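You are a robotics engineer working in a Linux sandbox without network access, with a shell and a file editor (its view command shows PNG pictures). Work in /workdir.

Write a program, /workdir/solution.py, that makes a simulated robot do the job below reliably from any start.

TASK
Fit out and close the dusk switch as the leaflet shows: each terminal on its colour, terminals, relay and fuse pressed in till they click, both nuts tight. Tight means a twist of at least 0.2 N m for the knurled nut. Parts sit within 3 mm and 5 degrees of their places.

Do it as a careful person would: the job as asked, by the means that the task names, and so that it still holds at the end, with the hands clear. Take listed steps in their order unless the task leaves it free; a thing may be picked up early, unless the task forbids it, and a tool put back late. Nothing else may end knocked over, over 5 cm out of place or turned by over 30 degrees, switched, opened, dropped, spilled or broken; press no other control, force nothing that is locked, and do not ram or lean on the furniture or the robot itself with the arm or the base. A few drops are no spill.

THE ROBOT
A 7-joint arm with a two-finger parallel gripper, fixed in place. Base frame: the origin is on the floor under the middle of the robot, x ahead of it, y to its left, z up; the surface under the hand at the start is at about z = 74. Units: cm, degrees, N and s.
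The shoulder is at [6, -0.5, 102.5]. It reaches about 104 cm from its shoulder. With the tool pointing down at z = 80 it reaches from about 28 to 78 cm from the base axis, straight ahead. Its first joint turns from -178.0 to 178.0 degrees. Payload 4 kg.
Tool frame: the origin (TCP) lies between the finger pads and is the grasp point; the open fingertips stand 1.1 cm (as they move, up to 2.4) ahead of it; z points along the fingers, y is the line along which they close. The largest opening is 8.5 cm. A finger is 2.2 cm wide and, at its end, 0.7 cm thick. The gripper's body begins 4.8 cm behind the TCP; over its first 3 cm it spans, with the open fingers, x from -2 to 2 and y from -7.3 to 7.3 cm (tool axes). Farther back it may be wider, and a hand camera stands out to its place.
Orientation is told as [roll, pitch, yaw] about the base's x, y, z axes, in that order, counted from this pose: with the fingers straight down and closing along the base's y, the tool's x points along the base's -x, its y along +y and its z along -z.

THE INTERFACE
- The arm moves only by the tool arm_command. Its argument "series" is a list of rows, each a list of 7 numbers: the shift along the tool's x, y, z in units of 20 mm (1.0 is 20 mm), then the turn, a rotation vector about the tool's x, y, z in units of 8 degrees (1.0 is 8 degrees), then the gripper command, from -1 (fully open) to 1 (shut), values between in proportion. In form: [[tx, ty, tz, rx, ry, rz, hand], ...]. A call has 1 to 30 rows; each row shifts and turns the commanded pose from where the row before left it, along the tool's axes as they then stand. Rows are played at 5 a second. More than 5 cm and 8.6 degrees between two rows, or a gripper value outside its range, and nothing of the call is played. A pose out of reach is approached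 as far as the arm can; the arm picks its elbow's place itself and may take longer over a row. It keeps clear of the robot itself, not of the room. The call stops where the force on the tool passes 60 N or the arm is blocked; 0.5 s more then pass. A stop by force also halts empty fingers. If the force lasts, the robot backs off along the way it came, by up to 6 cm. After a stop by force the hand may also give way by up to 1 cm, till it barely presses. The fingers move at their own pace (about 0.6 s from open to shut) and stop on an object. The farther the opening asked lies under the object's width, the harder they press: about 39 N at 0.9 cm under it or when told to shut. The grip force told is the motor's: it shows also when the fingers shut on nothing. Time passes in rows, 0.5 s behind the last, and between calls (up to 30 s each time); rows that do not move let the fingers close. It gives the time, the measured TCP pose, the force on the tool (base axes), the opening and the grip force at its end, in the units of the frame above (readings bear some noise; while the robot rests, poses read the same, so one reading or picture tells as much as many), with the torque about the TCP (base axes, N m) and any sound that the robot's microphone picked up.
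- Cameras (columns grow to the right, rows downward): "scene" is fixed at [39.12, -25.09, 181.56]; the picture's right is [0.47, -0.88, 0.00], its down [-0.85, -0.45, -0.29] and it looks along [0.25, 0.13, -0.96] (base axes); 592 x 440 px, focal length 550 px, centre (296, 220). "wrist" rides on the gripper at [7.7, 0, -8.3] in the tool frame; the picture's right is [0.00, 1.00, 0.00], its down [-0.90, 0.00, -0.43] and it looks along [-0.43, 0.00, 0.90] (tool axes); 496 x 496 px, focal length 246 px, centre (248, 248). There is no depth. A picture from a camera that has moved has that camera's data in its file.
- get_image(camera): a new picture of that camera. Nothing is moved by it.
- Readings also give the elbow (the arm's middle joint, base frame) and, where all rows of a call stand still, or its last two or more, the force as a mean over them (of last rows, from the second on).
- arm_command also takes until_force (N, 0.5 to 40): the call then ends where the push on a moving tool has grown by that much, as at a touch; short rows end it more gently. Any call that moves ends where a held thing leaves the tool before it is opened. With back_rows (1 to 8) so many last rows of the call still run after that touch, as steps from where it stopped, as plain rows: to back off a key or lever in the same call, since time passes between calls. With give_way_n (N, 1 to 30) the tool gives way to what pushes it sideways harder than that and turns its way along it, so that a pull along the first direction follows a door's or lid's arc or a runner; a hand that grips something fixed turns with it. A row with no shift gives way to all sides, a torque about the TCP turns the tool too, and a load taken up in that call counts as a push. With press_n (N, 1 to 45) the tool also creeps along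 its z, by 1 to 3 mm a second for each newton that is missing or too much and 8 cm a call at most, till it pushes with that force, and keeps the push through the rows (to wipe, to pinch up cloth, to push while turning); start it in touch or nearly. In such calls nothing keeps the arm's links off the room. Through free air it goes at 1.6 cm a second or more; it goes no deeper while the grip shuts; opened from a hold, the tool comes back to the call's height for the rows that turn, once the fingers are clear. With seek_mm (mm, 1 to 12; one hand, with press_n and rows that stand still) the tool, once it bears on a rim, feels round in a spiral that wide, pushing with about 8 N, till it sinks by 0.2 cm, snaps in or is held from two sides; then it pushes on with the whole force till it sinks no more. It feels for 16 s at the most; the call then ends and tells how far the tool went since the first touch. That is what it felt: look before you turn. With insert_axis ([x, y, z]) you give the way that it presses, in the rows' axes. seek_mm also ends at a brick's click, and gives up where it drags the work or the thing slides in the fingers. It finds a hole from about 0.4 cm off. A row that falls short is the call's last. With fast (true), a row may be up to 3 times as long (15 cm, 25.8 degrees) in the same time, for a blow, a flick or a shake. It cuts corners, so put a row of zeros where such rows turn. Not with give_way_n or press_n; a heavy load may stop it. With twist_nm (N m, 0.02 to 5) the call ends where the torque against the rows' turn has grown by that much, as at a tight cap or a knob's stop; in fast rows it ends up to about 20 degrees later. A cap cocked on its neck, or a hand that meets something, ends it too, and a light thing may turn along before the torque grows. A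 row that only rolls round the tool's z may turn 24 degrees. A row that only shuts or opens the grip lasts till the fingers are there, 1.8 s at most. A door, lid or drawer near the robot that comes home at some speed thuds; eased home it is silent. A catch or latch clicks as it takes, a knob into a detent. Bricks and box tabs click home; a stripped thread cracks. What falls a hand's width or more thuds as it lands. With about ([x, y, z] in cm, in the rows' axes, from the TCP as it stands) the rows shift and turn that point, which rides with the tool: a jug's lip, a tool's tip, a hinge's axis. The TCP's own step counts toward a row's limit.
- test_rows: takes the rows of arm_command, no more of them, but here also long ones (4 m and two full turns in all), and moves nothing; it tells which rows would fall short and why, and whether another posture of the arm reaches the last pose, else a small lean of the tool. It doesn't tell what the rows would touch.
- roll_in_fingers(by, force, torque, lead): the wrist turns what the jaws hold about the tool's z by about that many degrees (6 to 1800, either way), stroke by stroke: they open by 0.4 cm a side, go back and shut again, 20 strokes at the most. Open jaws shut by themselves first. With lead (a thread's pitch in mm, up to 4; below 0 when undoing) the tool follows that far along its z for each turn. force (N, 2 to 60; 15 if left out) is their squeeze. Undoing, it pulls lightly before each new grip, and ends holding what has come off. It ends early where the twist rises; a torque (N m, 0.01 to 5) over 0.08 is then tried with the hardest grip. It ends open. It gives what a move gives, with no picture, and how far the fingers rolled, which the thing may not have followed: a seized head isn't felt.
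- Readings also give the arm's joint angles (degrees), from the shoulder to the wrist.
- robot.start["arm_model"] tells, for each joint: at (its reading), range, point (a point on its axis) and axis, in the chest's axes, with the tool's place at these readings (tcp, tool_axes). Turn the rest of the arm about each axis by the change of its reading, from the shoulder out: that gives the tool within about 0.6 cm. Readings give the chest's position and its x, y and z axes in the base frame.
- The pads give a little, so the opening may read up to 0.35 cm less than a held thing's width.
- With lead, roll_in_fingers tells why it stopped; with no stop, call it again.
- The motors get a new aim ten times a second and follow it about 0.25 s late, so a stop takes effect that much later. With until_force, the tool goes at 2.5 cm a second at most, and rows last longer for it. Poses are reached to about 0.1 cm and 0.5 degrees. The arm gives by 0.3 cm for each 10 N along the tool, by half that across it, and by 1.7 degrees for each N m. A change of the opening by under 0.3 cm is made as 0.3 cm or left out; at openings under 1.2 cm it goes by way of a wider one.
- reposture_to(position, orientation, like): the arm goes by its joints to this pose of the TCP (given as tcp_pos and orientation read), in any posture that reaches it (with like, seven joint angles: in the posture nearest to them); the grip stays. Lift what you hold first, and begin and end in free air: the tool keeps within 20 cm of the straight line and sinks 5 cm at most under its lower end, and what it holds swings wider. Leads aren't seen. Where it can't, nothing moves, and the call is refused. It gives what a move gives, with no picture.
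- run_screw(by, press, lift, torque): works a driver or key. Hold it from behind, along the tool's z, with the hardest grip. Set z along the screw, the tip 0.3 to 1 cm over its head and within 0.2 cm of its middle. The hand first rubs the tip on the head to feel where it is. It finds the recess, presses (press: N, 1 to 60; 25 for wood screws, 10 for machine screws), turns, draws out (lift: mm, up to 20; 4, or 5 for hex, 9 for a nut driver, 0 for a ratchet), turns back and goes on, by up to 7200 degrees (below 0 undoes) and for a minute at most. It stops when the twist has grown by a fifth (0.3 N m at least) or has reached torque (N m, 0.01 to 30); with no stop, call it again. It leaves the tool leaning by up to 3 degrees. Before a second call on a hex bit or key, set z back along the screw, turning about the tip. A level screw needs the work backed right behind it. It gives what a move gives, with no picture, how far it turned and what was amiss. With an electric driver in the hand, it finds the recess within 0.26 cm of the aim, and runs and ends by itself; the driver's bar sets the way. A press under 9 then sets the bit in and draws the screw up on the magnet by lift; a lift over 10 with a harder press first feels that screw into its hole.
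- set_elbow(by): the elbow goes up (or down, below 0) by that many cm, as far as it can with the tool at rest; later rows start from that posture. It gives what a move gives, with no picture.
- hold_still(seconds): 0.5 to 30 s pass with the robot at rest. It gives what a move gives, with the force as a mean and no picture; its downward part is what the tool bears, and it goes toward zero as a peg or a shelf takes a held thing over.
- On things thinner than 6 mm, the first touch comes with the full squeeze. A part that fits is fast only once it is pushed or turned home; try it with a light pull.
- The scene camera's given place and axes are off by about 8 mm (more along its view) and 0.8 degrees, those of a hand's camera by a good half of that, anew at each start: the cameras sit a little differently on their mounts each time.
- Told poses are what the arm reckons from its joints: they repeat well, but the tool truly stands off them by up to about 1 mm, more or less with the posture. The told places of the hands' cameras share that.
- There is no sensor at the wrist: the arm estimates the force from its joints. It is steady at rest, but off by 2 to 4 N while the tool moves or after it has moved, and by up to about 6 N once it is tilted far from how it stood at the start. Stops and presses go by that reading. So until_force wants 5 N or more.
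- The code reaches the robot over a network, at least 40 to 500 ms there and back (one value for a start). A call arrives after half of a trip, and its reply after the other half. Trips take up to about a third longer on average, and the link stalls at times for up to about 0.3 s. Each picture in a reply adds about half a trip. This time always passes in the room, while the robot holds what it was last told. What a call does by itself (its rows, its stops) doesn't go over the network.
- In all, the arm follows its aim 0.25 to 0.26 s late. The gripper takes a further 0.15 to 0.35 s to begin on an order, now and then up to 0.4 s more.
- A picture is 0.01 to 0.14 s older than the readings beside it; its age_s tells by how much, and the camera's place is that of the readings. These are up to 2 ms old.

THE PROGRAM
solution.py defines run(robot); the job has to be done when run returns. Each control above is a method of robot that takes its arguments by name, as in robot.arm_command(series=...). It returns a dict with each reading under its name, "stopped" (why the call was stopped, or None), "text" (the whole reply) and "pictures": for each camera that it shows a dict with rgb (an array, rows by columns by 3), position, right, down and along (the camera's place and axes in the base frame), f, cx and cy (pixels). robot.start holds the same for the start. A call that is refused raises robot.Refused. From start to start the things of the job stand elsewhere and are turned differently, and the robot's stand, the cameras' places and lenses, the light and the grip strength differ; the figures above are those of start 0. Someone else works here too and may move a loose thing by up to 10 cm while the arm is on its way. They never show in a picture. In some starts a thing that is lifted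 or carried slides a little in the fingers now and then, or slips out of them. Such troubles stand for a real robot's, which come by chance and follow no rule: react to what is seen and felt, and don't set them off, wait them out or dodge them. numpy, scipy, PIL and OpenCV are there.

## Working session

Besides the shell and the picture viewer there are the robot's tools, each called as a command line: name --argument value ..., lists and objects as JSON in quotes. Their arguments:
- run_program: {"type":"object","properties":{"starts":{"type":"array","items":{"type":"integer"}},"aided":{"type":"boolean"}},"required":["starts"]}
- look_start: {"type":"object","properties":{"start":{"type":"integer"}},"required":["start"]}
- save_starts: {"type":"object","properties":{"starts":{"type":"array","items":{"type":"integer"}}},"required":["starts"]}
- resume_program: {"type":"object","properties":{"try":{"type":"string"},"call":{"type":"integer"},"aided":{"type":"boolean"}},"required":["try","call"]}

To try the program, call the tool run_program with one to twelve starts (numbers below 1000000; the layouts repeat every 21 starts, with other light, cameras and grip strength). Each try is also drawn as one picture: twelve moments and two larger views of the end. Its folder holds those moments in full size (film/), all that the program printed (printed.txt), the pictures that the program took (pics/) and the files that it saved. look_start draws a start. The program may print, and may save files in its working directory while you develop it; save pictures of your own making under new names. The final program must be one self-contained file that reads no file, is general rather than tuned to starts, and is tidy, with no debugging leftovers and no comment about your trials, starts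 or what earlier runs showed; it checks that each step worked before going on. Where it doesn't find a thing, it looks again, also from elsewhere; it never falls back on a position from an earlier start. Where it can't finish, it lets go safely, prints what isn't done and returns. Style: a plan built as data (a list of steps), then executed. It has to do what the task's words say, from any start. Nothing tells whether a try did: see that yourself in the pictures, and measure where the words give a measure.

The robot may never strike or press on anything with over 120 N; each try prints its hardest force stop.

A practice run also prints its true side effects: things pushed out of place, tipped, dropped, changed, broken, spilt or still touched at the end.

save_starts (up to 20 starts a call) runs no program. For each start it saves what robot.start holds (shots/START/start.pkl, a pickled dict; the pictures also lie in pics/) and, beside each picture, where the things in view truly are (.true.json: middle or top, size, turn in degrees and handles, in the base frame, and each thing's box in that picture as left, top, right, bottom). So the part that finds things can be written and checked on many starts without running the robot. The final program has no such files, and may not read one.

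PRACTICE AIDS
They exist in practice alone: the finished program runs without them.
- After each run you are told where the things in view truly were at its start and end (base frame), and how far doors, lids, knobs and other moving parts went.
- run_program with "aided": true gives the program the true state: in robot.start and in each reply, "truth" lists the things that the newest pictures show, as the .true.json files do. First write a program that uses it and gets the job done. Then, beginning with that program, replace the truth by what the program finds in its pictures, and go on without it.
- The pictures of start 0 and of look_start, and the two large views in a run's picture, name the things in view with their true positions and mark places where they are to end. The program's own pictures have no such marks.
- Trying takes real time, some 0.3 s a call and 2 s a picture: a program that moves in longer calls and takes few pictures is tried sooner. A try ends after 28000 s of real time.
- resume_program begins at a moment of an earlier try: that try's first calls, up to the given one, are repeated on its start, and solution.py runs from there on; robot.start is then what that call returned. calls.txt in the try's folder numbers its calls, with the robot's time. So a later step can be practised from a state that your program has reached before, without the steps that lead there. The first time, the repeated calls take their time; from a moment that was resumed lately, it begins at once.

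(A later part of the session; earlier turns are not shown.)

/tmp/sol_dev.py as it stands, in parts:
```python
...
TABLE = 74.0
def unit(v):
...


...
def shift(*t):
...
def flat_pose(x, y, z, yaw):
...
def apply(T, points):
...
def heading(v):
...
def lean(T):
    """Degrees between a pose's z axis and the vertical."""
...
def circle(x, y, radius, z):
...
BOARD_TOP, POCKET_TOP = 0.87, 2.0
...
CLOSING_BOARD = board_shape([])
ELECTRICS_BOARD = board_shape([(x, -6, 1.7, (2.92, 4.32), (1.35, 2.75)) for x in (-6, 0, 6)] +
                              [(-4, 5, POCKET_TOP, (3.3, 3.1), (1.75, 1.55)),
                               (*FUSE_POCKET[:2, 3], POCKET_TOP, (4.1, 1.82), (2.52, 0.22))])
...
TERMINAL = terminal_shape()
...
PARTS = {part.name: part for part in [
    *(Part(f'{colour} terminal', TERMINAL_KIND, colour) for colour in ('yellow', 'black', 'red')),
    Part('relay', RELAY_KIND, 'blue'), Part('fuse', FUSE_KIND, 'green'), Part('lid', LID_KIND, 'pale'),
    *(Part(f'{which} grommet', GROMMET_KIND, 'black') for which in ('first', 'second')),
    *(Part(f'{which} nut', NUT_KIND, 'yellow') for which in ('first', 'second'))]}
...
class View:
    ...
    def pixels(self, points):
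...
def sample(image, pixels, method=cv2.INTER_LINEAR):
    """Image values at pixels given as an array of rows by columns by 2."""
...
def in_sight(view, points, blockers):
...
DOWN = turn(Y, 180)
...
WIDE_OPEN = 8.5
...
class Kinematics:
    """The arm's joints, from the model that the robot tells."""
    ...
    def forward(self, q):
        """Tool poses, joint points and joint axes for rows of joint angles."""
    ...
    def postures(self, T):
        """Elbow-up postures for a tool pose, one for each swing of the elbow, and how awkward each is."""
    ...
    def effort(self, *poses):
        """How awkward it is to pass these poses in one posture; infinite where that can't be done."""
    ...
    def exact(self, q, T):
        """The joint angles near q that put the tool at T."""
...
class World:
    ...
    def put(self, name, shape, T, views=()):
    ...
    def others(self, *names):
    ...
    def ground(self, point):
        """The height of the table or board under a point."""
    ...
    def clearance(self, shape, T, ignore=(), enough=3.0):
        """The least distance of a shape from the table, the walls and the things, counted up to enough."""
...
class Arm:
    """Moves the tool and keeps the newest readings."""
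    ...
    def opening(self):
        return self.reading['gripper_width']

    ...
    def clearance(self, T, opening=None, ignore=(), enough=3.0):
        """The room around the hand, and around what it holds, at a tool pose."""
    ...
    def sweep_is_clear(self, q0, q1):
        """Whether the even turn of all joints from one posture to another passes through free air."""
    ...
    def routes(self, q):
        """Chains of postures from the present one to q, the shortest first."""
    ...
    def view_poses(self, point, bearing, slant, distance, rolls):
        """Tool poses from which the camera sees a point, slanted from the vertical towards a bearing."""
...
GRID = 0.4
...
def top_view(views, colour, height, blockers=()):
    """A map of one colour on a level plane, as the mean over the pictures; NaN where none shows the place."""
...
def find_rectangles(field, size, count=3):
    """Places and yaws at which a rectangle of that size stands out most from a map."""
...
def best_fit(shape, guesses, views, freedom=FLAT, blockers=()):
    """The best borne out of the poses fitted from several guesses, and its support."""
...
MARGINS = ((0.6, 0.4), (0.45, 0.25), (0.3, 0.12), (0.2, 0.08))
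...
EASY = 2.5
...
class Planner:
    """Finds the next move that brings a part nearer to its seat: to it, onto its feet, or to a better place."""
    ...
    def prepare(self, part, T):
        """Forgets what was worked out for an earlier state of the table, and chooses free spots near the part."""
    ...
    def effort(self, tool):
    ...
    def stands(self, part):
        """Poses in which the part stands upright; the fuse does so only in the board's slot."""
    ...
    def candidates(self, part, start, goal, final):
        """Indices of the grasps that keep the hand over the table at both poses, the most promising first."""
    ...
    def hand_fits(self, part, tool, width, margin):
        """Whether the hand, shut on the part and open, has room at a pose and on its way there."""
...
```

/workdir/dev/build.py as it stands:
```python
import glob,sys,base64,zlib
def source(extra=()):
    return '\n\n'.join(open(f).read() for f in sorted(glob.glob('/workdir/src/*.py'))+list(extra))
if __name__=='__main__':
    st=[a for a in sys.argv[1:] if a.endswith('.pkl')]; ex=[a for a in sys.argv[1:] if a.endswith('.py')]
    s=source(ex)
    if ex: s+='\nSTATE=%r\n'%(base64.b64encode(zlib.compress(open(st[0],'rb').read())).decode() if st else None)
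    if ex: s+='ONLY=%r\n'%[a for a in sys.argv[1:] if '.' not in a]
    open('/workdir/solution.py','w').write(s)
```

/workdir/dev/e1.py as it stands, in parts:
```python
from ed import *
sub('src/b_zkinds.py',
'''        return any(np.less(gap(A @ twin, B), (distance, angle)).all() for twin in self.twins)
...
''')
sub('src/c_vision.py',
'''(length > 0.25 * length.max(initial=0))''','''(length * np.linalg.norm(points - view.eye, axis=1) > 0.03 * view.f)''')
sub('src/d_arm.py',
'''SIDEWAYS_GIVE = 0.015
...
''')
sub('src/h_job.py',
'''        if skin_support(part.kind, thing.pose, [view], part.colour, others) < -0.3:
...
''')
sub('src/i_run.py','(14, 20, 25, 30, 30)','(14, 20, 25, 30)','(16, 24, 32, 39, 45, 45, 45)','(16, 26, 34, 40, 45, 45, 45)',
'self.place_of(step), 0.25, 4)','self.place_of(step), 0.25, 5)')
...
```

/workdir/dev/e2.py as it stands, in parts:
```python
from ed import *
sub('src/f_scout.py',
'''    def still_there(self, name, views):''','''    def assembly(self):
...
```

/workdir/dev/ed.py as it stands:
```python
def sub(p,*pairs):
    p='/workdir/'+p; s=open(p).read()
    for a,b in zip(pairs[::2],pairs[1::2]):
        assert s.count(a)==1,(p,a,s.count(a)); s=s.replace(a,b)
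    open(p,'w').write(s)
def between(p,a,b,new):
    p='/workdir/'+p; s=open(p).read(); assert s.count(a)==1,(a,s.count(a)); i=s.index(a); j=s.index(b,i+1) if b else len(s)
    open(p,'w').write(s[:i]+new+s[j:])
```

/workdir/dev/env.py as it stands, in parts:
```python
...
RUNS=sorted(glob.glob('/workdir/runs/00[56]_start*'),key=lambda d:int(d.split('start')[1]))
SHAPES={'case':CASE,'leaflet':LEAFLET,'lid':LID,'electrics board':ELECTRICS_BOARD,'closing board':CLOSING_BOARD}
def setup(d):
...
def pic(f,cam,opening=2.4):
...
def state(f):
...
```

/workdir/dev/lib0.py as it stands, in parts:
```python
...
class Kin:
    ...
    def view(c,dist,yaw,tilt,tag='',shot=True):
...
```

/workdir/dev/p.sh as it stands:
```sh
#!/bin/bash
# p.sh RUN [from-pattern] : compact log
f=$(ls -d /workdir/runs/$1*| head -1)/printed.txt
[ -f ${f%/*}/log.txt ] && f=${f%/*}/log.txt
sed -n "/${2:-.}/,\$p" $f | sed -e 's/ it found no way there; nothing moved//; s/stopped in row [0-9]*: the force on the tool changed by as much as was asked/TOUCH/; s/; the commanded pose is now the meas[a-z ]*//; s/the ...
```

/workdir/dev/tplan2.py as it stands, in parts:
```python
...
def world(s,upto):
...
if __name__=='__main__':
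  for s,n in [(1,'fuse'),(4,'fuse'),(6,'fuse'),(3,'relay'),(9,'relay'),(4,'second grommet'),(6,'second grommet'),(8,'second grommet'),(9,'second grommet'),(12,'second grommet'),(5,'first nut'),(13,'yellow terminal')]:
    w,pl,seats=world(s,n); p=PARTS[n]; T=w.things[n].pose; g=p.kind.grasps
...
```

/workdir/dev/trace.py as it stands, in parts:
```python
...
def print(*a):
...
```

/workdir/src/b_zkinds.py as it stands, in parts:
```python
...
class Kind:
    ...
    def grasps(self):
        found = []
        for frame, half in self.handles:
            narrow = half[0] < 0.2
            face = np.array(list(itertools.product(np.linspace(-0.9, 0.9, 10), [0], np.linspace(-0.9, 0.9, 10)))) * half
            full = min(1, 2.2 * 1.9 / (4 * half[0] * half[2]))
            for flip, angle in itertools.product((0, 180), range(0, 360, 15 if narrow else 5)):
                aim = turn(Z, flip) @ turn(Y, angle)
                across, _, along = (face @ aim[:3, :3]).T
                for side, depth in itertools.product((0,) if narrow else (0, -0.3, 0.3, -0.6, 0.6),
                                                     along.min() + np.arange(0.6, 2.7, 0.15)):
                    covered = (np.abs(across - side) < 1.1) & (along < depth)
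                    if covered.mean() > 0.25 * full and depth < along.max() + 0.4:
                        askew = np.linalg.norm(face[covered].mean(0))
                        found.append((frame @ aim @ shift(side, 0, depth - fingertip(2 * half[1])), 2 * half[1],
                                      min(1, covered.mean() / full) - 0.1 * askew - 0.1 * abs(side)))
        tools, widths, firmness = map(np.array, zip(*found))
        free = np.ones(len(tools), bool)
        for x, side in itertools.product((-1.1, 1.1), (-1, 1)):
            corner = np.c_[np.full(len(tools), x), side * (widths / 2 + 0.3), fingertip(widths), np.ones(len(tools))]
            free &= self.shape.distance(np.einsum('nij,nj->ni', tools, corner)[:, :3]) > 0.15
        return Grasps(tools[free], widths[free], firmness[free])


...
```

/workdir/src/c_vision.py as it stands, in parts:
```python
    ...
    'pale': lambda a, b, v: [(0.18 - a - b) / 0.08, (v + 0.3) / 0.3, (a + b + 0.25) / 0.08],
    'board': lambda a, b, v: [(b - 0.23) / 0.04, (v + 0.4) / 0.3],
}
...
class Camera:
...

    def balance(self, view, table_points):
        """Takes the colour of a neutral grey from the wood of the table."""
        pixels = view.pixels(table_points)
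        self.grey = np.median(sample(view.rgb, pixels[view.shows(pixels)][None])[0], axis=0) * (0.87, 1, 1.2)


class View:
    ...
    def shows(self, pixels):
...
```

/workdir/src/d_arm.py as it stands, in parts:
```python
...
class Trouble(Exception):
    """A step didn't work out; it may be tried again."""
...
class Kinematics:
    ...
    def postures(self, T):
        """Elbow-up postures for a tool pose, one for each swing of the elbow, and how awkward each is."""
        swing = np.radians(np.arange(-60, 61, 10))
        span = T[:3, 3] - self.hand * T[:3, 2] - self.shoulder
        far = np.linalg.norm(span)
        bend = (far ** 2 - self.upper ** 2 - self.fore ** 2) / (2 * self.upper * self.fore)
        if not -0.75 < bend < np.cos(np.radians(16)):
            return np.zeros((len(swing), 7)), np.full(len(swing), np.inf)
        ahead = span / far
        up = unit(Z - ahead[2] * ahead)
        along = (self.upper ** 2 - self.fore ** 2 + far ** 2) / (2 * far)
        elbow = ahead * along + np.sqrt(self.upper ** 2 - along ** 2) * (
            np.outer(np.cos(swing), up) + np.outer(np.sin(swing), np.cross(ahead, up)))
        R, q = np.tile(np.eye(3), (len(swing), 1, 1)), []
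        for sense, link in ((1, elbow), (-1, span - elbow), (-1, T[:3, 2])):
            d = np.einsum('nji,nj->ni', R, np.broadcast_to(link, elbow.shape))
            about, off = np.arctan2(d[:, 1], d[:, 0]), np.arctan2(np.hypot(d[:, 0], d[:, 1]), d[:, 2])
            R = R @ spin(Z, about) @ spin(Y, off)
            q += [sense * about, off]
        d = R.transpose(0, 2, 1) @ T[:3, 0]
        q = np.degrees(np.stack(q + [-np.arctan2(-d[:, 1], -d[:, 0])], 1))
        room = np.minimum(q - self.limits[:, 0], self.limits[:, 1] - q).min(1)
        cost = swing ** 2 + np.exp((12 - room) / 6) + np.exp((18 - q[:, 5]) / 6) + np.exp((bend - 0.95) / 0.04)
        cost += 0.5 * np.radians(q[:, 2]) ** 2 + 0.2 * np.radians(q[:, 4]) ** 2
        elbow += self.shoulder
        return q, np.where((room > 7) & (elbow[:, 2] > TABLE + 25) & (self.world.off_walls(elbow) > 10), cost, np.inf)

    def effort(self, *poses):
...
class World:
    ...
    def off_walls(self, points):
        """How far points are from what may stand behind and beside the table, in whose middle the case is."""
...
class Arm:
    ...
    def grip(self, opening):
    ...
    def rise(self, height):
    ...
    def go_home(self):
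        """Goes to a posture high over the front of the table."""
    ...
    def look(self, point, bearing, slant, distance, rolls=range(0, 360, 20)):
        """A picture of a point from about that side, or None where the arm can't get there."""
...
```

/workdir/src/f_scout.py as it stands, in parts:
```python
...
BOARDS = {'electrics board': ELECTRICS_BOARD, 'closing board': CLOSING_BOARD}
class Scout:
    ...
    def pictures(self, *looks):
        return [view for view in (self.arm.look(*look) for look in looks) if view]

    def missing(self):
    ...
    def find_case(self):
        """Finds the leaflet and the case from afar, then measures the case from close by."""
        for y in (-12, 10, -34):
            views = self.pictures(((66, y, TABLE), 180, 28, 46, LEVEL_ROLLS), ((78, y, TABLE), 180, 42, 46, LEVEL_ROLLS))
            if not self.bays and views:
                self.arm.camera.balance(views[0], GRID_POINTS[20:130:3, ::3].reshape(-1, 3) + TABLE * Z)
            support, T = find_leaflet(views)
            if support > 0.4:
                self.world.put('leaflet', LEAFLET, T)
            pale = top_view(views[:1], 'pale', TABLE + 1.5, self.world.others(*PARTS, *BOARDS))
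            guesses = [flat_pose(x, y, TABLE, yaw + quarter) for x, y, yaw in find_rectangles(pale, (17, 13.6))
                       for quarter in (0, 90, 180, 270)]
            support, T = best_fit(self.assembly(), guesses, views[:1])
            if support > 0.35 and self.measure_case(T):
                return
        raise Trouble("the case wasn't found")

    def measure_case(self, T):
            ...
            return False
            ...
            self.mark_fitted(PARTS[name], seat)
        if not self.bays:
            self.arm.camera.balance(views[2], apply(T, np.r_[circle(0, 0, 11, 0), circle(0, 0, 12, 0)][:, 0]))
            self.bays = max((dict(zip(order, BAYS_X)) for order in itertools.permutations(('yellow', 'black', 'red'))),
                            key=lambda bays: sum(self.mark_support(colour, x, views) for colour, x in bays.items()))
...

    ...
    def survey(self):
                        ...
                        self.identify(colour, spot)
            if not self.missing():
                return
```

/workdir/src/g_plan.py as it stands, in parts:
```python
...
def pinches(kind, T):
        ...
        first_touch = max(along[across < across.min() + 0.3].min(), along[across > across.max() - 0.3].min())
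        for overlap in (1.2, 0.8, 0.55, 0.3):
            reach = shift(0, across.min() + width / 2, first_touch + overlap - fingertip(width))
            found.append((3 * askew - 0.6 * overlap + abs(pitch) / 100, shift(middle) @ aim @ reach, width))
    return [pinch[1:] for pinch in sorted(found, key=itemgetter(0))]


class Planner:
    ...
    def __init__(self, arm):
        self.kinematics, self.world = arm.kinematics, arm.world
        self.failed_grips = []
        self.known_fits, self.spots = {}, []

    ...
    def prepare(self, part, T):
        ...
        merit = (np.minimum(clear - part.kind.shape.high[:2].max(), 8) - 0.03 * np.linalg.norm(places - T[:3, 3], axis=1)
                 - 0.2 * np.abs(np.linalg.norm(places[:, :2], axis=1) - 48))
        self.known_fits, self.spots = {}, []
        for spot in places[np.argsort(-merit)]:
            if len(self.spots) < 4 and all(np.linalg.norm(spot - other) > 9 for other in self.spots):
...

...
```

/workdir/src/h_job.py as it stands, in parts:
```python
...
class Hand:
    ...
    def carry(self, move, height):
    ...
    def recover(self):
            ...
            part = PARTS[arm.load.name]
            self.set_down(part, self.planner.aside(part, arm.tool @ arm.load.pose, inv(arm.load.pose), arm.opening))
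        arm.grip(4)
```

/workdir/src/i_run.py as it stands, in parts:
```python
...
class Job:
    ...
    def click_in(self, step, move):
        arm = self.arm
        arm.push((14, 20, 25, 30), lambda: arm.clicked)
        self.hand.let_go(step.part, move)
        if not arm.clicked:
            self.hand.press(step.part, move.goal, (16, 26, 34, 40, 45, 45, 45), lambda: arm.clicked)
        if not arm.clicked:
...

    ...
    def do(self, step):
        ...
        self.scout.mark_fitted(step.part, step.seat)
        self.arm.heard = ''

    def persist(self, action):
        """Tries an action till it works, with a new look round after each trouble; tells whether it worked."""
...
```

View /tmp/m.png

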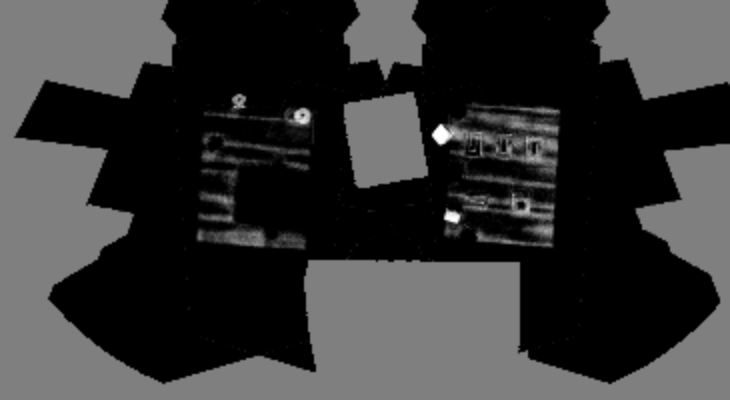

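```bash
cd /workdir/dev; cat > surv.py <<'E'
from env import *
def surveys(pat='02[01]'):
    for d in sorted(glob.glob(f'../runs/{pat}_*'),key=lambda d:int(d.split('start')[1])):
        f=sorted(glob.glob(d+'/state_*.pkl'),key=lambda f:int(f.split('_')[-1][:-4]))[0]
        st,cam,w=state(f)
        P=sorted(glob.glob(d+'/pics/*wrist.png'),key=lambda f:int(os.path.basename(f).split('_')[0]))
        yield d,st,cam,w,[pic(p,cam,8.5) for p in P[1:11]]
E
cat > t1.py <<'E'
from surv import *
for d,st,cam,w,V in surveys():
    if d.endswith('start10'):
        w.put('electrics board',ELECTRICS_BOARD,flat_pose(58.9,10.2,TABLE,-93)); w.put('closing board',CLOSING_BOARD,flat_pose(59.4,-39.3,TABLE,-92))
    rng=np.random.default_rng(0); c=w.middle
    pts=np.c_[c[0]+rng.uniform(-28,18,3000),c[1]+rng.uniform(-48,48,3000),np.full(3000,TABLE+.9)]
    on=np.array([w.ground(p)>TABLE for p in pts]); R=[]
    for sel in (~on,on):
        x=np.concatenate([sample(v.rgb,v.pixels(pts[sel])[None])[0][in_sight(v,pts[sel],w.others())] for v in V[6:]])
        r,g,b=np.log(x/cam.grey+.04).T; R.append(np.r_[np.median(r-g),np.percentile(g-b,[15,50,85]),np.median(g)])
    print(d.split('start')[1],cam.grey.round(),*R)
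E
python3 t1.py
```

```text
0 [116. 115. 112.] [0.12 0.15 0.17 0.18 0.09] [0.12 0.24 0.26 0.28 0.33]
1 [138. 138. 140.] [0.13 0.15 0.16 0.18 0.03] [0.13 0.22 0.24 0.26 0.26]
2 [119. 117. 115.] [0.13 0.16 0.17 0.19 0.02] [0.13 0.25 0.27 0.29 0.26]
3 [188. 183. 177.] [0.12 0.15 0.17 0.18 0.09] [-0.01  0.2   0.25  0.27  0.34]
4 [128. 131. 135.] [0.13 0.18 0.19 0.21 0.08] [0.13 0.26 0.28 0.3  0.32]
5 [146. 147. 145.] [ 0.13  0.14  0.16  0.18 -0.04] [0.13 0.22 0.24 0.27 0.2 ]
6 [130. 131. 131.] [ 0.13  0.16  0.18  0.19 -0.01] [0.14 0.24 0.26 0.28 0.21]
7 [122. 119. 117.] [0.12 0.15 0.17 0.18 0.03] [0.13 0.25 0.26 0.28 0.26]
8 [125. 122. 118.] [0.13 0.14 0.16 0.18 0.06] [0.14 0.24 0.26 0.28 0.25]
9 [143. 133. 124.] [ 0.12  0.14  0.15  0.17 -0.02] [0.13 0.23 0.25 0.27 0.21]
10 [131. 128. 120.] [0.11 0.1  0.11 0.13 0.05] [0.11 0.18 0.2  0.22 0.26]
11 [120. 115. 115.] [0.13 0.16 0.17 0.18 0.09] [0.13 0.24 0.26 0.27 0.28]
12 [134. 135. 136.] [0.12 0.16 0.17 0.19 0.08] [0.13 0.23 0.25 0.27 0.26]
13 [126. 132. 136.] [ 0.13  0.14  0.16  0.17 -0.08] [0.14 0.22 0.24 0.26 0.15]
14 [138. 132. 126.] [0.12 0.13 0.14 0.16 0.02] [0.12 0.22 0.24 0.26 0.27]
15 [132. 134. 133.] [0.13 0.16 0.18 0.19 0.04] [0.13 0.26 0.27 0.29 0.3 ]
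16 [117. 114. 109.] [0.13 0.16 0.18 0.2  0.05] [0.14 0.26 0.28 0.3  0.25]
17 [137. 133. 127.] [0.13 0.15 0.17 0.18 0.1 ] [0.13 0.23 0.25 0.28 0.28]
18 [105. 102. 102.] [0.13 0.16 0.18 0.2  0.07] [0.13 0.24 0.27 0.29 0.29]
19 [107. 106. 104.] [0.13 0.14 0.16 0.18 0.12] [0.14 0.23 0.26 0.28 0.36]
```

```bash
cd /workdir/dev; cat > e3.py <<'E'
from ed import *
sub('src/c_vision.py',
'''    def balance(self, view, table_points):
        """Takes the colour of a neutral grey from the wood of the table."""
        pixels = view.pixels(table_points)
        self.grey = np.median(sample(view.rgb, pixels[view.shows(pixels)][None])[0], axis=0) * (0.87, 1, 1.2)
''','''    def balance(self, views, table_points, blockers=()):
        """Takes the colour of a neutral grey from the wood of the table."""
        wood = [sample(view.rgb, view.pixels(table_points)[None])[0, in_sight(view, table_points, blockers)] for view in views]
        self.grey = np.median(np.concatenate(wood), axis=0) * (0.87, 1, 1.2)
''',
'''[(b - 0.23) / 0.04, (v + 0.4) / 0.3]''','''[(b - 0.22) / 0.05, (v + 0.4) / 0.3]''')
sub('src/f_scout.py',
'''self.arm.camera.balance(views[0], GRID''','''self.arm.camera.balance(views[:1], GRID''',
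'''            self.arm.camera.balance(views[2], apply(T, np.r_[circle(0, 0, 11, 0), circle(0, 0, 12, 0)][:, 0]))
''','''            bare_table = T[:3, 3] + np.array(list(itertools.product((-16, -14, -12, 12, 14, 16), range(-7, 8), [0])))
            self.arm.camera.balance(views, bare_table, self.world.others())
''')
E
python3 e3.py; cat > t1.py <<'E'
from surv import *
for d,st,cam,w,V in surveys():
    if d.endswith('start10'):
        w.put('electrics board',ELECTRICS_BOARD,flat_pose(58.9,10.2,TABLE,-93)); w.put('closing board',CLOSING_BOARD,flat_pose(59.4,-39.3,TABLE,-92))
    rng=np.random.default_rng(0); c=w.middle; g0=cam.grey.copy()
    bare=c+np.array(list(itertools.product((-16, -14, -12, 12, 14, 16), range(-7, 8), [0])))
    cam.balance(V[2:6],bare,[w.things[k] for k in('case','leaflet')])
    pts=np.c_[c[0]+rng.uniform(-28,18,3000),c[1]+rng.uniform(-48,48,3000),np.full(3000,TABLE+.9)]
    on=np.array([w.ground(p)>TABLE for p in pts]); R=[]
    for sel in (~on,on):
        x=np.concatenate([sample(v.rgb,v.pixels(pts[sel])[None])[0][in_sight(v,pts[sel],w.others())] for v in V[6:]])
        r,g,b=np.log(x/cam.grey+.04).T; R.append(np.r_[np.median(r-g),np.median(g-b),np.median(g)])
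    for k in list(w.things):
        if k not in('case','leaflet','lid'): del w.things[k]
    pl=find_rectangles(top_view(V[6:],'board',TABLE+BOARD_TOP,w.others(*PARTS,*BOARDS)),(22,28),4)
    print(d.split('start')[1],np.log(cam.grey/g0),*R,[round(max(best_fit(sh,[flat_pose(x,y,TABLE,yaw+h)],V[6:],blockers=w.others())[0] for h in (0,180)),2) for x,y,yaw in pl for sh in BOARDS.values()])
E
python3 t1.py
```

```text
0 [0.06 0.08 0.07] [0.13 0.16 0.01] [0.13 0.25 0.25] [0.8, 0.88, 0.5, 0.89, 0.31, 0.6]
1 [0.08 0.09 0.09] [ 0.14  0.16 -0.05] [0.14 0.24 0.17] [0.9, 0.93, 0.64, 0.88]
2 [0.04 0.03 0.03] [ 0.13  0.17 -0.02] [0.13 0.27 0.23] [0.84, 0.87, 0.47, 0.9]
3 [0.05 0.07 0.08] [0.14 0.17 0.02] [0.01 0.26 0.27] [0.74, 0.75, 0.39, 0.83, 0.26, 0.46, 0.18, 0.18]
4 [0.12 0.13 0.1 ] [ 0.14  0.17 -0.04] [0.14 0.26 0.2 ] [0.81, 0.84, 0.52, 0.9]
5 [0.05 0.05 0.06] [ 0.14  0.17 -0.09] [0.14 0.25 0.15] [0.87, 0.87, 0.47, 0.88]
6 [0.01 0.01 0.01] [ 0.13  0.17 -0.02] [0.14 0.26 0.2 ] [0.84, 0.86, 0.51, 0.85, 0.19, 0.2, 0.17, 0.23]
7 [0.06 0.08 0.1 ] [ 0.15  0.19 -0.05] [0.15 0.28 0.18] [0.8, 0.82, 0.62, 0.84, 0.18, 0.23, 0.19, 0.34]
8 [0.12 0.12 0.13] [ 0.13  0.17 -0.05] [0.15 0.27 0.13] [0.88, 0.89, 0.56, 0.9, 0.17, 0.15]
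9 [0.03 0.04 0.05] [ 0.13  0.16 -0.06] [0.14 0.25 0.17] [0.83, 0.87, 0.57, 0.84]
10 [0.03 0.05 0.1 ] [ 0.13  0.16 -0.  ] [0.13 0.25 0.21] [0.79, 0.8, 0.53, 0.82, 0.2, 0.19, 0.31, 0.47]
11 [0.07 0.06 0.06] [0.13 0.16 0.03] [0.13 0.25 0.22] [0.88, 0.92, 0.51, 0.9, 0.17, 0.22]
12 [0.11 0.14 0.15] [ 0.14  0.18 -0.05] [0.15 0.26 0.13] [0.83, 0.83, 0.57, 0.85]
13 [-0.    0.02  0.04] [ 0.14  0.18 -0.09] [0.15 0.27 0.13] [0.84, 0.83, 0.59, 0.91, 0.2, 0.28]
14 [-0.05 -0.04 -0.01] [0.13 0.18 0.06] [0.13 0.27 0.31] [0.85, 0.88, 0.48, 0.9]
15 [0.02 0.02 0.03] [0.13 0.18 0.02] [0.14 0.28 0.27] [0.79, 0.82, 0.48, 0.89]
16 [0.07 0.06 0.05] [ 0.13  0.17 -0.01] [0.13 0.27 0.19] [0.85, 0.88, 0.56, 0.91]
17 [0.11 0.13 0.14] [ 0.14  0.18 -0.03] [0.15 0.26 0.15] [0.86, 0.91, 0.17, 0.23, 0.58, 0.89]
18 [0.1  0.11 0.11] [ 0.14  0.17 -0.04] [0.14 0.26 0.18] [0.85, 0.86, 0.5, 0.86]
19 [0.06 0.06 0.06] [0.12 0.16 0.06] [0.13 0.26 0.3 ] [0.87, 0.86, 0.46, 0.87]
```

```bash
cd /workdir/dev; cat > t2.py <<'E'
from env import *
st,cam,w=state('../runs/021_start19/state_859.pkl')
class A: pass
a=A(); a.world=w; a.kinematics=Kinematics(st['start'],w); pl=Planner(a); p=PARTS['lid']; T=w.things['lid'].pose
print(T[:3,3],heading(T[:3,0]),heading(T[:3,3]),a.kinematics.shoulder)
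pl.prepare(p,T); stands=pl.stands(p); print(len(stands),pl.spots)
idx=pl.candidates(p,T,stands[0],False); G=p.kind.grasps; print(len(idx),len(G.tools))
import collections; C=collections.Counter()
for i in idx:
    tool=T@G.tools[i]; e=pl.effort(tool); l=int(round(lean(tool@DOWN)))
    C[l,'far' if e==np.inf else 'hard' if e>EASY else 'nofit' if not pl.hand_fits(p,tool,G.widths[i],MARGINS[2]) else 'ok']+=1
print(sorted(C.items()))
E
python3 t2.py
```

```text
[ 67.1  -67.17  74.85] 68.7446368346122 -45.031791851084385 [  5.99   0.01 102.48]
48 [array([ 33. , -35.4,  74. ]), array([ 36. , -26.4,  74. ]), array([ 33. , -47.4,  74. ]), array([ 33. , -17.4,  74. ])]
432 1800
[((0, 'far'), 144), ((15, 'far'), 192), ((30, 'far'), 96)]
```

```bash
cd /workdir/dev; cat > e4.py <<'E'
from ed import *
sub('src/c_vision.py','(0.87, 1, 1.2)','(0.82, 0.94, 1.13)','(b - 0.22) / 0.05','(b - 0.215) / 0.05')
sub('src/b_zkinds.py',
'''                for side, depth in itertools.product((0,) if narrow else (0, -0.3, 0.3, -0.6, 0.6),
                                                     along.min() + np.arange(0.6, 2.7, 0.15)):
''','''                sides = (0, -0.3, 0.3, -0.6, 0.6) if not narrow else (0, -0.7, 0.7) if angle % 90 else (0,)
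                for side, depth in itertools.product(sides, along.min() + np.arange(0.6, 2.7, 0.15)):
''')
sub('src/g_plan.py',
'''    return [pinch[1:] for pinch in sorted(found, key=itemgetter(0))]''',
'''    return [(tool, width) for _, tool, width in sorted(found, key=itemgetter(0)) if width < WIDE_OPEN - 1.2]''',
'''        for overlap in (1.2, 0.8, 0.55, 0.3):
''','''        for overlap in (1.2, 0.8, 0.55, 0.3) if width < WIDE_OPEN - 1.2 else ():
''',
'''    return [(tool, width) for _, tool, width in sorted(found, key=itemgetter(0)) if width < WIDE_OPEN - 1.2]''',
'''    return [pinch[1:] for pinch in sorted(found, key=itemgetter(0))]''')
E
python3 e4.py; python3 t2.py; cat > ../solution.py <<'E'
def run(robot):
    s = robot.start
    print(s['tcp_pos'], s['orientation'], s['joint angles'])
E
```

```text
[ 67.1  -67.17  74.85] 68.7446368346122 -45.031791851084385 [  5.99   0.01 102.48]
48 [array([ 33. , -35.4,  74. ]), array([ 36. , -26.4,  74. ]), array([ 33. , -47.4,  74. ]), array([ 33. , -17.4,  74. ])]
1344 5256
[((0, 'far'), 144), ((15, 'far'), 576), ((30, 'far'), 336), ((45, 'far'), 156), ((45, 'ok'), 36), ((60, 'far'), 72), ((60, 'ok'), 24)]
```

resume_program --try "021_start0" --call 368

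```text
start 0: the program ran to its end; ended at 686 s after 0 calls; force stops 0; side effects: none; picture: runs/022_start0/film.png
truly, at the start (base frame, cm): dusk switch case middle [59.5, -12.5, 78.0], turned -118.0 degrees; slide-in grommet middle [62.0, -26.2, 75.2], turned -175.0 degrees; slide-in grommet middle [72.8, -29.3, 75.9], turned -15.0 degrees; sensor lid middle [72.8, -45.7, 77.6], turned 102.0 degrees; rail terminal middle [63.9, 22.9, 75.2], turned 89.0 degrees; rail terminal middle [73.4, 11.9, 75.5], turned -27.0 degrees; rail terminal middle [72.1, 7.4, 75.5], turned 88.0 degrees; plug-in relay middle [64.3, 17.7, 76.0], turned 46.0 degrees; plug-in fuse middle [58.7, 12.3, 76.5], turned -91.0 degrees; knurled nut middle [49.1, -28.7, 75.1], turned -100.0 degrees; knurled nut middle [58.5, -33.9, 75.6], turned 85.0 degrees
truly, at the end (base frame, cm): dusk switch case middle [59.5, -12.5, 78.0], turned -118.0 degrees; slide-in grommet middle [62.0, -26.2, 75.2], turned -175.0 degrees; slide-in grommet middle [72.8, -29.3, 75.9], turned -15.0 degrees; sensor lid middle [72.8, -45.7, 77.6], turned 102.0 degrees; rail terminal middle [61.2, -9.1, 77.1], turned 62.0 degrees; rail terminal middle [60.5, -10.6, 77.1], turned 62.0 degrees; rail terminal middle [39.0, 14.8, 75.5], turned 110.0 degrees; plug-in relay middle [64.3, 17.7, 76.0], turned 46.0 degrees; plug-in fuse middle [58.7, 12.3, 76.5], turned -91.0 degrees; knurled nut middle [49.1, -28.7, 75.1], turned -100.0 degrees; knurled nut middle [58.5, -33.9, 75.6], turned 85.0 degrees; electrics board middle [63.5, 11.1, 75.0], turned -91.0 degrees
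[37.42, 19.04, 80.76] [0.1, 65.7, 110.4] [78.6, 64.2, 23.0, 93.7, 26.5, 74.2, -147.8]
```

```bash
cd /workdir/dev; cat > fake.py <<'E'
from env import *
class FakeRobot:
    class Refused(Exception): pass
    def __init__(s,start): s.start=start; s.log=[]
    def reposture_to(s,position,orientation,like):
        s.log.append(np.round(like)); return {'tcp_pos':position,'orientation':orientation,'joint angles':like,'gripper_width':3.8,'stopped':None}
def fake_arm(st,w,q,opening=3.8):
    a=Arm(FakeRobot(st['start']),w); T=a.kinematics.forward(np.array([q]))[0][0]
    a.reading={'tcp_pos':T[:3,3],'orientation':Rotation.from_matrix((T@DOWN)[:3,:3]).as_euler('xyz',degrees=True),'joint angles':q,'gripper_width':opening,'stopped':None}
    return a
E
cat > t2.py <<'E'
from fake import *
st,cam,w=state('../runs/021_start0/state_299.pkl'); w.put('yellow terminal',TERMINAL,flat_pose(39,14.8,75.5,20))
a=fake_arm(st,w,[78.6, 64.2, 23.0, 93.7, 26.5, 74.2, -147.8]); K=a.kinematics
print(a.tool[:3,3],a.clearance(a.tool),K.effort(a.tool))
T=next(T for T in a.view_poses(np.array([39,14.8,75.5]),200,30,17,range(0,360,20)) if K.effort(T)<1)
q,c=K.postures(T); q=q[c.argmin()]; print(q)
for r in a.routes(q):
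    P=[a.joints]+r; out=[]
    for q0,q1 in zip(P,P[1:]):
        tools=K.forward(np.linspace(q0,q1,20))[0]; path=tools[:,:3,3]
        out.append((int(np.linalg.norm(path-np.linspace(path[0],path[-1],20),axis=1).max()),round(path[:,2].min()-min(path[0,2],path[-1,2]),1).item(),bool(a.sweep_is_clear(q0,q1))))
    print(out)
for up,inw in((7,2),(14,8),(14,0),(14,-6)):
    R=shift(0,0,up)@shift(-inw*unit(a.tool[:3,3]*(1,1,0)))@a.tool; print(K.effort(R),K.exact(a.joints,R))
E
python3 t2.py
```

```text
[37.44 18.99 80.77] 0.0809941773613474 0.3304080520753167
[  6.85  24.64 -23.12 127.55  27.39  23.36 147.98]
[(6, -4.1, False)]
[(5, -2.1, False), (0, 0.0, True)]
[(4, -0.6, False), (2, 0.0, True)]
[(0, 0.0, False), (6, -3.7, False)]
[(0, 0.0, False), (6, -4.7, False), (0, 0.0, True)]
[(0, 0.0, False), (5, -1.9, True), (2, 0.0, True)]
[(0, 0.0, False), (6, -1.7, False)]
[(0, 0.0, False), (6, -4.0, True), (0, 0.0, True)]
[(0, 0.0, False), (6, -4.1, False), (2, 0.0, True)]
[(4, 0.0, False), (4, 0.0, True)]
[(4, 0.0, False), (2, 0.0, True), (0, 0.0, True)]
[(4, 0.0, False), (1, 0.0, True), (2, 0.0, True)]
[(0, 0.0, False), (5, -0.1, True), (4, 0.0, True)]
[(0, 0.0, False), (5, -0.1, True), (2, 0.0, True), (0, 0.0, True)]
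[(0, 0.0, False), (5, -0.1, True), (1, 0.0, True), (2, 0.0, True)]
[(0, 0.0, False), (5, -1.4, True), (4, 0.0, True)]
[(0, 0.0, False), (5, -1.4, True), (2, 0.0, True), (0, 0.0, True)]
[(0, 0.0, False), (5, -1.4, True), (1, 0.0, True), (2, 0.0, True)]
[(4, 0.0, False), (4, 0.0, True)]
[(4, 0.0, False), (2, 0.0, True), (0, 0.0, True)]
[(4, 0.0, False), (1, 0.0, True), (2, 0.0, True)]
[(0, 0.0, False), (5, -0.1, True), (4, 0.0, True)]
[(0, 0.0, False), (5, -0.1, True), (2, 0.0, True), (0, 0.0, True)]
[(0, 0.0, False), (5, -0.1, True), (1, 0.0, True), (2, 0.0, True)]
[(0, 0.0, False), (5, -1.4, True), (4, 0.0, True)]
[(0, 0.0, False), (5, -1.4, True), (2, 0.0, True), (0, 0.0, True)]
[(0, 0.0, False), (5, -1.4, True), (1, 0.0, True), (2, 0.0, True)]
0.31525210494918887 [  81.12   54.71   24.24   98.8    27.85   78.28 -145.92]
0.3045573686131645 [  87.51   42.92   25.05  107.65   27.78   83.3  -147.17]
0.21867694226236187 [  80.41   48.01   26.08   95.01   30.57   85.77 -139.55]
0.28698901041854724 [  75.31   52.5    26.38   83.87   31.78   88.52 -133.7 ]
```

```bash
cd /workdir; W=170 dev/p.sh 021_start10 | grep -v REFUSED | grep -B4 -E "fell short|isn't where" | cut -c1-170; python3 dev/ins.py 021 terminal relay fuse | sed 's/ 2=[-0-9.]*//g; s/ f2([-0-9]*)//' | cut -c1-130
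```

```text
 #608 arm_ {'until_force': 7} [44.36 18.75 78.92] F [1. -1. 2.] w 1.2 TOUCH
#623 identify black [45.04 16.95 76.47] blackT lean90 true[-0.01 0.06 -0.02] tilt90
#623 inspect blackT m0.97/4 d[-2.54 -0.21 -1.86] lean90.0 true[-0.01 0.06 -0.02] tilt90
plan blackT at[42.51 16.74 74.62] lean90 w3.0/4.2/4.2 tilt 0>0 goal[45. 16.92 74.6] lean90 0s
Trouble: the arm fell short of a pose
--
 #994 arm_ {'until_force': 7} [46.53 15.71 77.71] F [0. 1. 0.] w 2.6 TOUCH
#1009 identify black [45.03 16.92 76.46] blackT lean90 true[-0.02 0.09 -0.03] tilt90
#1009 inspect blackT m1.03/4 d[-2.31 -0.11 -1.83] lean90.0 true[-0.02 0.09 -0.03] tilt90
plan blackT at[42.72 16.81 74.63] lean90 w3.0/4.2/4.2 tilt 0>0 goal[45. 16.92 74.6] lean90 0s
Trouble: the arm fell short of a pose
 #1021 arm_ [42.97 16.82 77.08] F [-0. 0. -0.] w 4.96 out of reach, approached as far as the arm can: row 1 (row 1: the arm can't take that pose from this posture; short 
#1035 round: case support 0.73 [0.03 0.36] missing []
#1042 inspect blackT m1.07/2 d[0.01 -0.02 -0.01] lean90.0 true[-0.02 0.11 -0.02] tilt90
plan blackT at[42.72 16.79 74.62] lean90 w3.0/4.2/4.2 tilt 0>0 goal[36. -31.08 74.6] lean90 0s
Trouble: the arm fell short of a pose
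--
#1133 sight blackT d[-0.01 -0.01 0.] ry0.7 e0.85 true[-0.01 0.07 0.02] tilt0/1
 #1138 arm_ {'until_force': 7} [45.81 14.93 77.51] F [-2. 0. 2.] w 2.6 TOUCH
#1153 identify black [45.01 16.96 76.44] no
#1153 inspect blackT GONE from [45.01 16.96 76.44]
Trouble: the blackT isn't where it was
--
#1200 sight blackT d[-0.04 -0.03 -0.] ry0.5 e0.88 true[-0.03 0.04 0.06] tilt0/1
 #1205 arm_ {'until_force': 7} [45.81 14.77 77.36] F [0. 0. -0.] w 2.6 TOUCH
#1220 identify black [44.99 16.85 76.36] no
#1220 inspect blackT GONE from [44.99 16.85 76.36]
Trouble: the blackT isn't where it was
terminal
   0: T=0.13 14=0.11 20*=0.00
   0: T=0.15 14=0.13 20*=0.04
   11: T=0.18 14=0.16 20=0.15 25*=0.02
   11: T=0.13 14=0.11 20*=0.03
   11: T=0.13 14=0.10 20*=-0.01
   12: T=0.23 14=0.22 20=0.21 25=0.21 30=0.20(-6) fT f16(-3) f26(-6) f34(-6) f40*(-9)
   12: T=0.20 14=0.19 20=0.17 25*=0.09
   12: T=0.20 14=0.18 20=0.17 25*=0.10
   13: T=0.18 14=0.17 20=0.17 25=0.16 30=0.15(-7) fT f16(-3) f26(-5) f34*(-8)
   13: T=0.17 14=0.16 20=0.15 25=0.14 30=0.13(-8) fT f16(-2) f26(-4) f34*(-7)
   13: T=0.14 14=0.13 20=0.12 25=0.11 30*=0.02(-5)
   14: T=0.18 14=0.16 20*=0.07
   14: T=0.20 14=0.18 20*=0.07
   14: T=0.19 14=0.18 20=0.18 25=0.16 30*=-0.05(-5)
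   15: T=0.16 14=0.15 20=0.14 25=0.14 30=0.13(-8) fT f16(-3) f26(-7) f34*(-9)
   15: T=0.15 14=0.13 20=0.12 25*=0.00
   15: T=0.19 14=0.17 20*=0.06
   16: T=0.19 14=0.17 20=0.16 25*=0.06
   16: T=0.19 14=0.18 20=0.17 25=0.16 30=0.16(-6) fT f16(-4) f26(-6) f34(-8) f40*(-10)
   16: T=0.15 14=0.14 20=0.13 25=0.13 30=0.11(-7) fT f16(-2) f26(-4) f34(-7) f40*(-8)
   17: T=0.15 14=0.13 20=0.12 25=0.11 30*=-0.01(-4)
   17: T=0.19 14=0.16 20*=0.06
   17: T=0.16 14=0.14 20=0.14 25=0.12 30*=0.00(-6)
   18: T=0.17 14=0.15 20*=0.06
   18: T=0.15 14=0.13 20*=0.06
   18: T=0.13 14=0.12 20=0.12 25=0.08 30*=-0.09(-4)
   19: T=0.21 14=0.19 20=0.19 25*=0.10
   19: T=0.18 14=0.16 20=0.15 25*=0.03
   19: T=0.18 14=0.16 20*=0.07
   3: T=0.21 14=0.19 20*=0.10
   3: T=0.25 14=0.23 20*=0.13
   3: T=0.22 14=0.20 20=0.19 25=0.17 30*=0.06(-7)
relay
   11: T=0.86 S=0.69 14=0.55 14=0.54 20=0.46 25=0.40 30*=-0.06(-2)
   12: T=0.94 S=0.40 14=0.39 20=0.30 25*=-0.09
   13: T=0.95 S=0.60 14=0.60 20=0.51 25=0.46 30*=0.04(-8)
   14: T=0.98 S=0.63 14=0.52 20=0.42 25=0.37 30*=-0.08(-6)
   15: T=0.87 S=0.50 14=0.49 20=0.46 25=0.41 30*=-0.03(-6)
   16: T=0.82 S=0.45 14=0.45 20=0.38 25*=-0.05
   17: T=1.02 S=0.39 14=0.39 20*=0.03
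   18: T=0.80 S=0.45 14=0.45 20=0.31 25*=-0.09
   19: T=0.86 S=0.50 14=0.49 20=0.44 25*=-0.04
   3: T=0.91 S=0.58 14=0.57 20=0.52 25=0.13 30*=0.08(-6)
fuse
   11: T=0.03
   11: T=0.83 S=0.40 14=0.40 20=0.31 25*=-0.13
   12: T=0.10
   12: T=0.63 14=0.44 20*=0.04
   13: T=0.04
   13: T=0.58 14*=0.08
   14: T=0.04
   14: T=0.61 14=0.50 20*=0.04
   15: T=0.03
   15: T=0.86 S=0.44 14=0.41 20=0.35 25*=-0.18
   16: T=0.02
   16: T=0.60 14=0.48 20*=0.07
   17: T=-0.03
   17: T=1.00 S=0.42 14=0.39 20*=-0.04
   18: T=0.00
   18: T=0.64 14=0.49 20*=0.10
   19: T=0.08
   19: T=0.74 S=0.30 14=0.27 20*=-0.17
   3: T=0.09
   3: T=0.91 S=0.57 14=0.57 20=0.46 25*=0.00
```

```bash
cd /workdir/dev; grep -c "0.82, 0.94, 1.13" ../src/c_vision.py; grep -n "WIDE_OPEN - 1.2" ../src/g_plan.py; cat > e5.py <<'E'
from ed import *
sub('src/d_arm.py',
'''        return q, np.where((room > 7) & (elbow[:, 2] > TABLE + 25) & (self.world.off_walls(elbow) > 10), cost, np.inf)
''','''        off_walls = np.minimum(self.world.off_walls(elbow), self.world.off_walls(self.shoulder + span))
        return q, np.where((room > 7) & (elbow[:, 2] > TABLE + 25) & (off_walls > 9), cost, np.inf)
''')
sub('src/f_scout.py',
'''        return [view for view in (self.arm.look(*look) for look in looks) if view]
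''','''        views = [view for view in (self.arm.look(*look) for look in looks) if view]
        if not views:
            raise Trouble('the arm has no free way to a view')
        return views
''',
'''            if not self.bays and views:
''','''            if not self.bays:
''',
'''            if not self.missing():
                return
''','''            if not self.missing() and BOARDS.keys() <= self.world.things.keys():
                return
''')
sub('src/h_job.py',
'''arm.opening))
        arm.grip(4)
''','''arm.opening))
        arm.grip(4)
        if arm.clearance(arm.tool) < 0.6:
            arm.rise(10)
            arm.go_home()
''',
'''        arm = self.arm
        if move.pinch:
            self.carry(move, 0)
''','''        arm = self.arm
        self.planner.used_spots.append(move.goal[:3, 3])
        if move.pinch:
            self.carry(move, 0)
''')
sub('src/g_plan.py',
'''        self.failed_grips = []
''','''        self.failed_grips, self.used_spots = [], []
''',
'''                 - 0.2 * np.abs(np.linalg.norm(places[:, :2], axis=1) - 48))
''','''                 - 0.2 * np.abs(np.linalg.norm(places[:, :2], axis=1) - 48)
                 - 2 * sum(np.linalg.norm(places - spot, axis=1) < 6 for spot in self.used_spots[:-1]))
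''')
sub('src/i_run.py',
'''        self.arm.heard = ''

''','''        self.planner.used_spots.clear()
        self.arm.heard = ''

''')
E
python3 e5.py; python3 -c "import env"; timeout 550 python3 -u tplan.py 19,0,10 2>&1 | tail -5
```

```text
1
42:        for overlap in (1.2, 0.8, 0.55, 0.3) if width < WIDE_OPEN - 1.2 else ():
0 term:26>65,0>0 term:28>0,25>65,0>0 term:1>0,25>65,0>0 rela:30>60,0>0 fuse:0>0 grom:1>0,35>55,0>0?? grom:5>5,0>0??? lid:30>30,0>0 nut:42>0 nut:1>0
19 term:1>0,25>65,0>0 term:1>0,25>65,0>0 term:0>0,25>65,0>0 rela:35>55,0>0 fuse:0>0,60>30,0>0 grom:15>15,0>0?? grom:0>0??? lid:39>30,0>0 nut:29>30,0>0 nut:2>0
```

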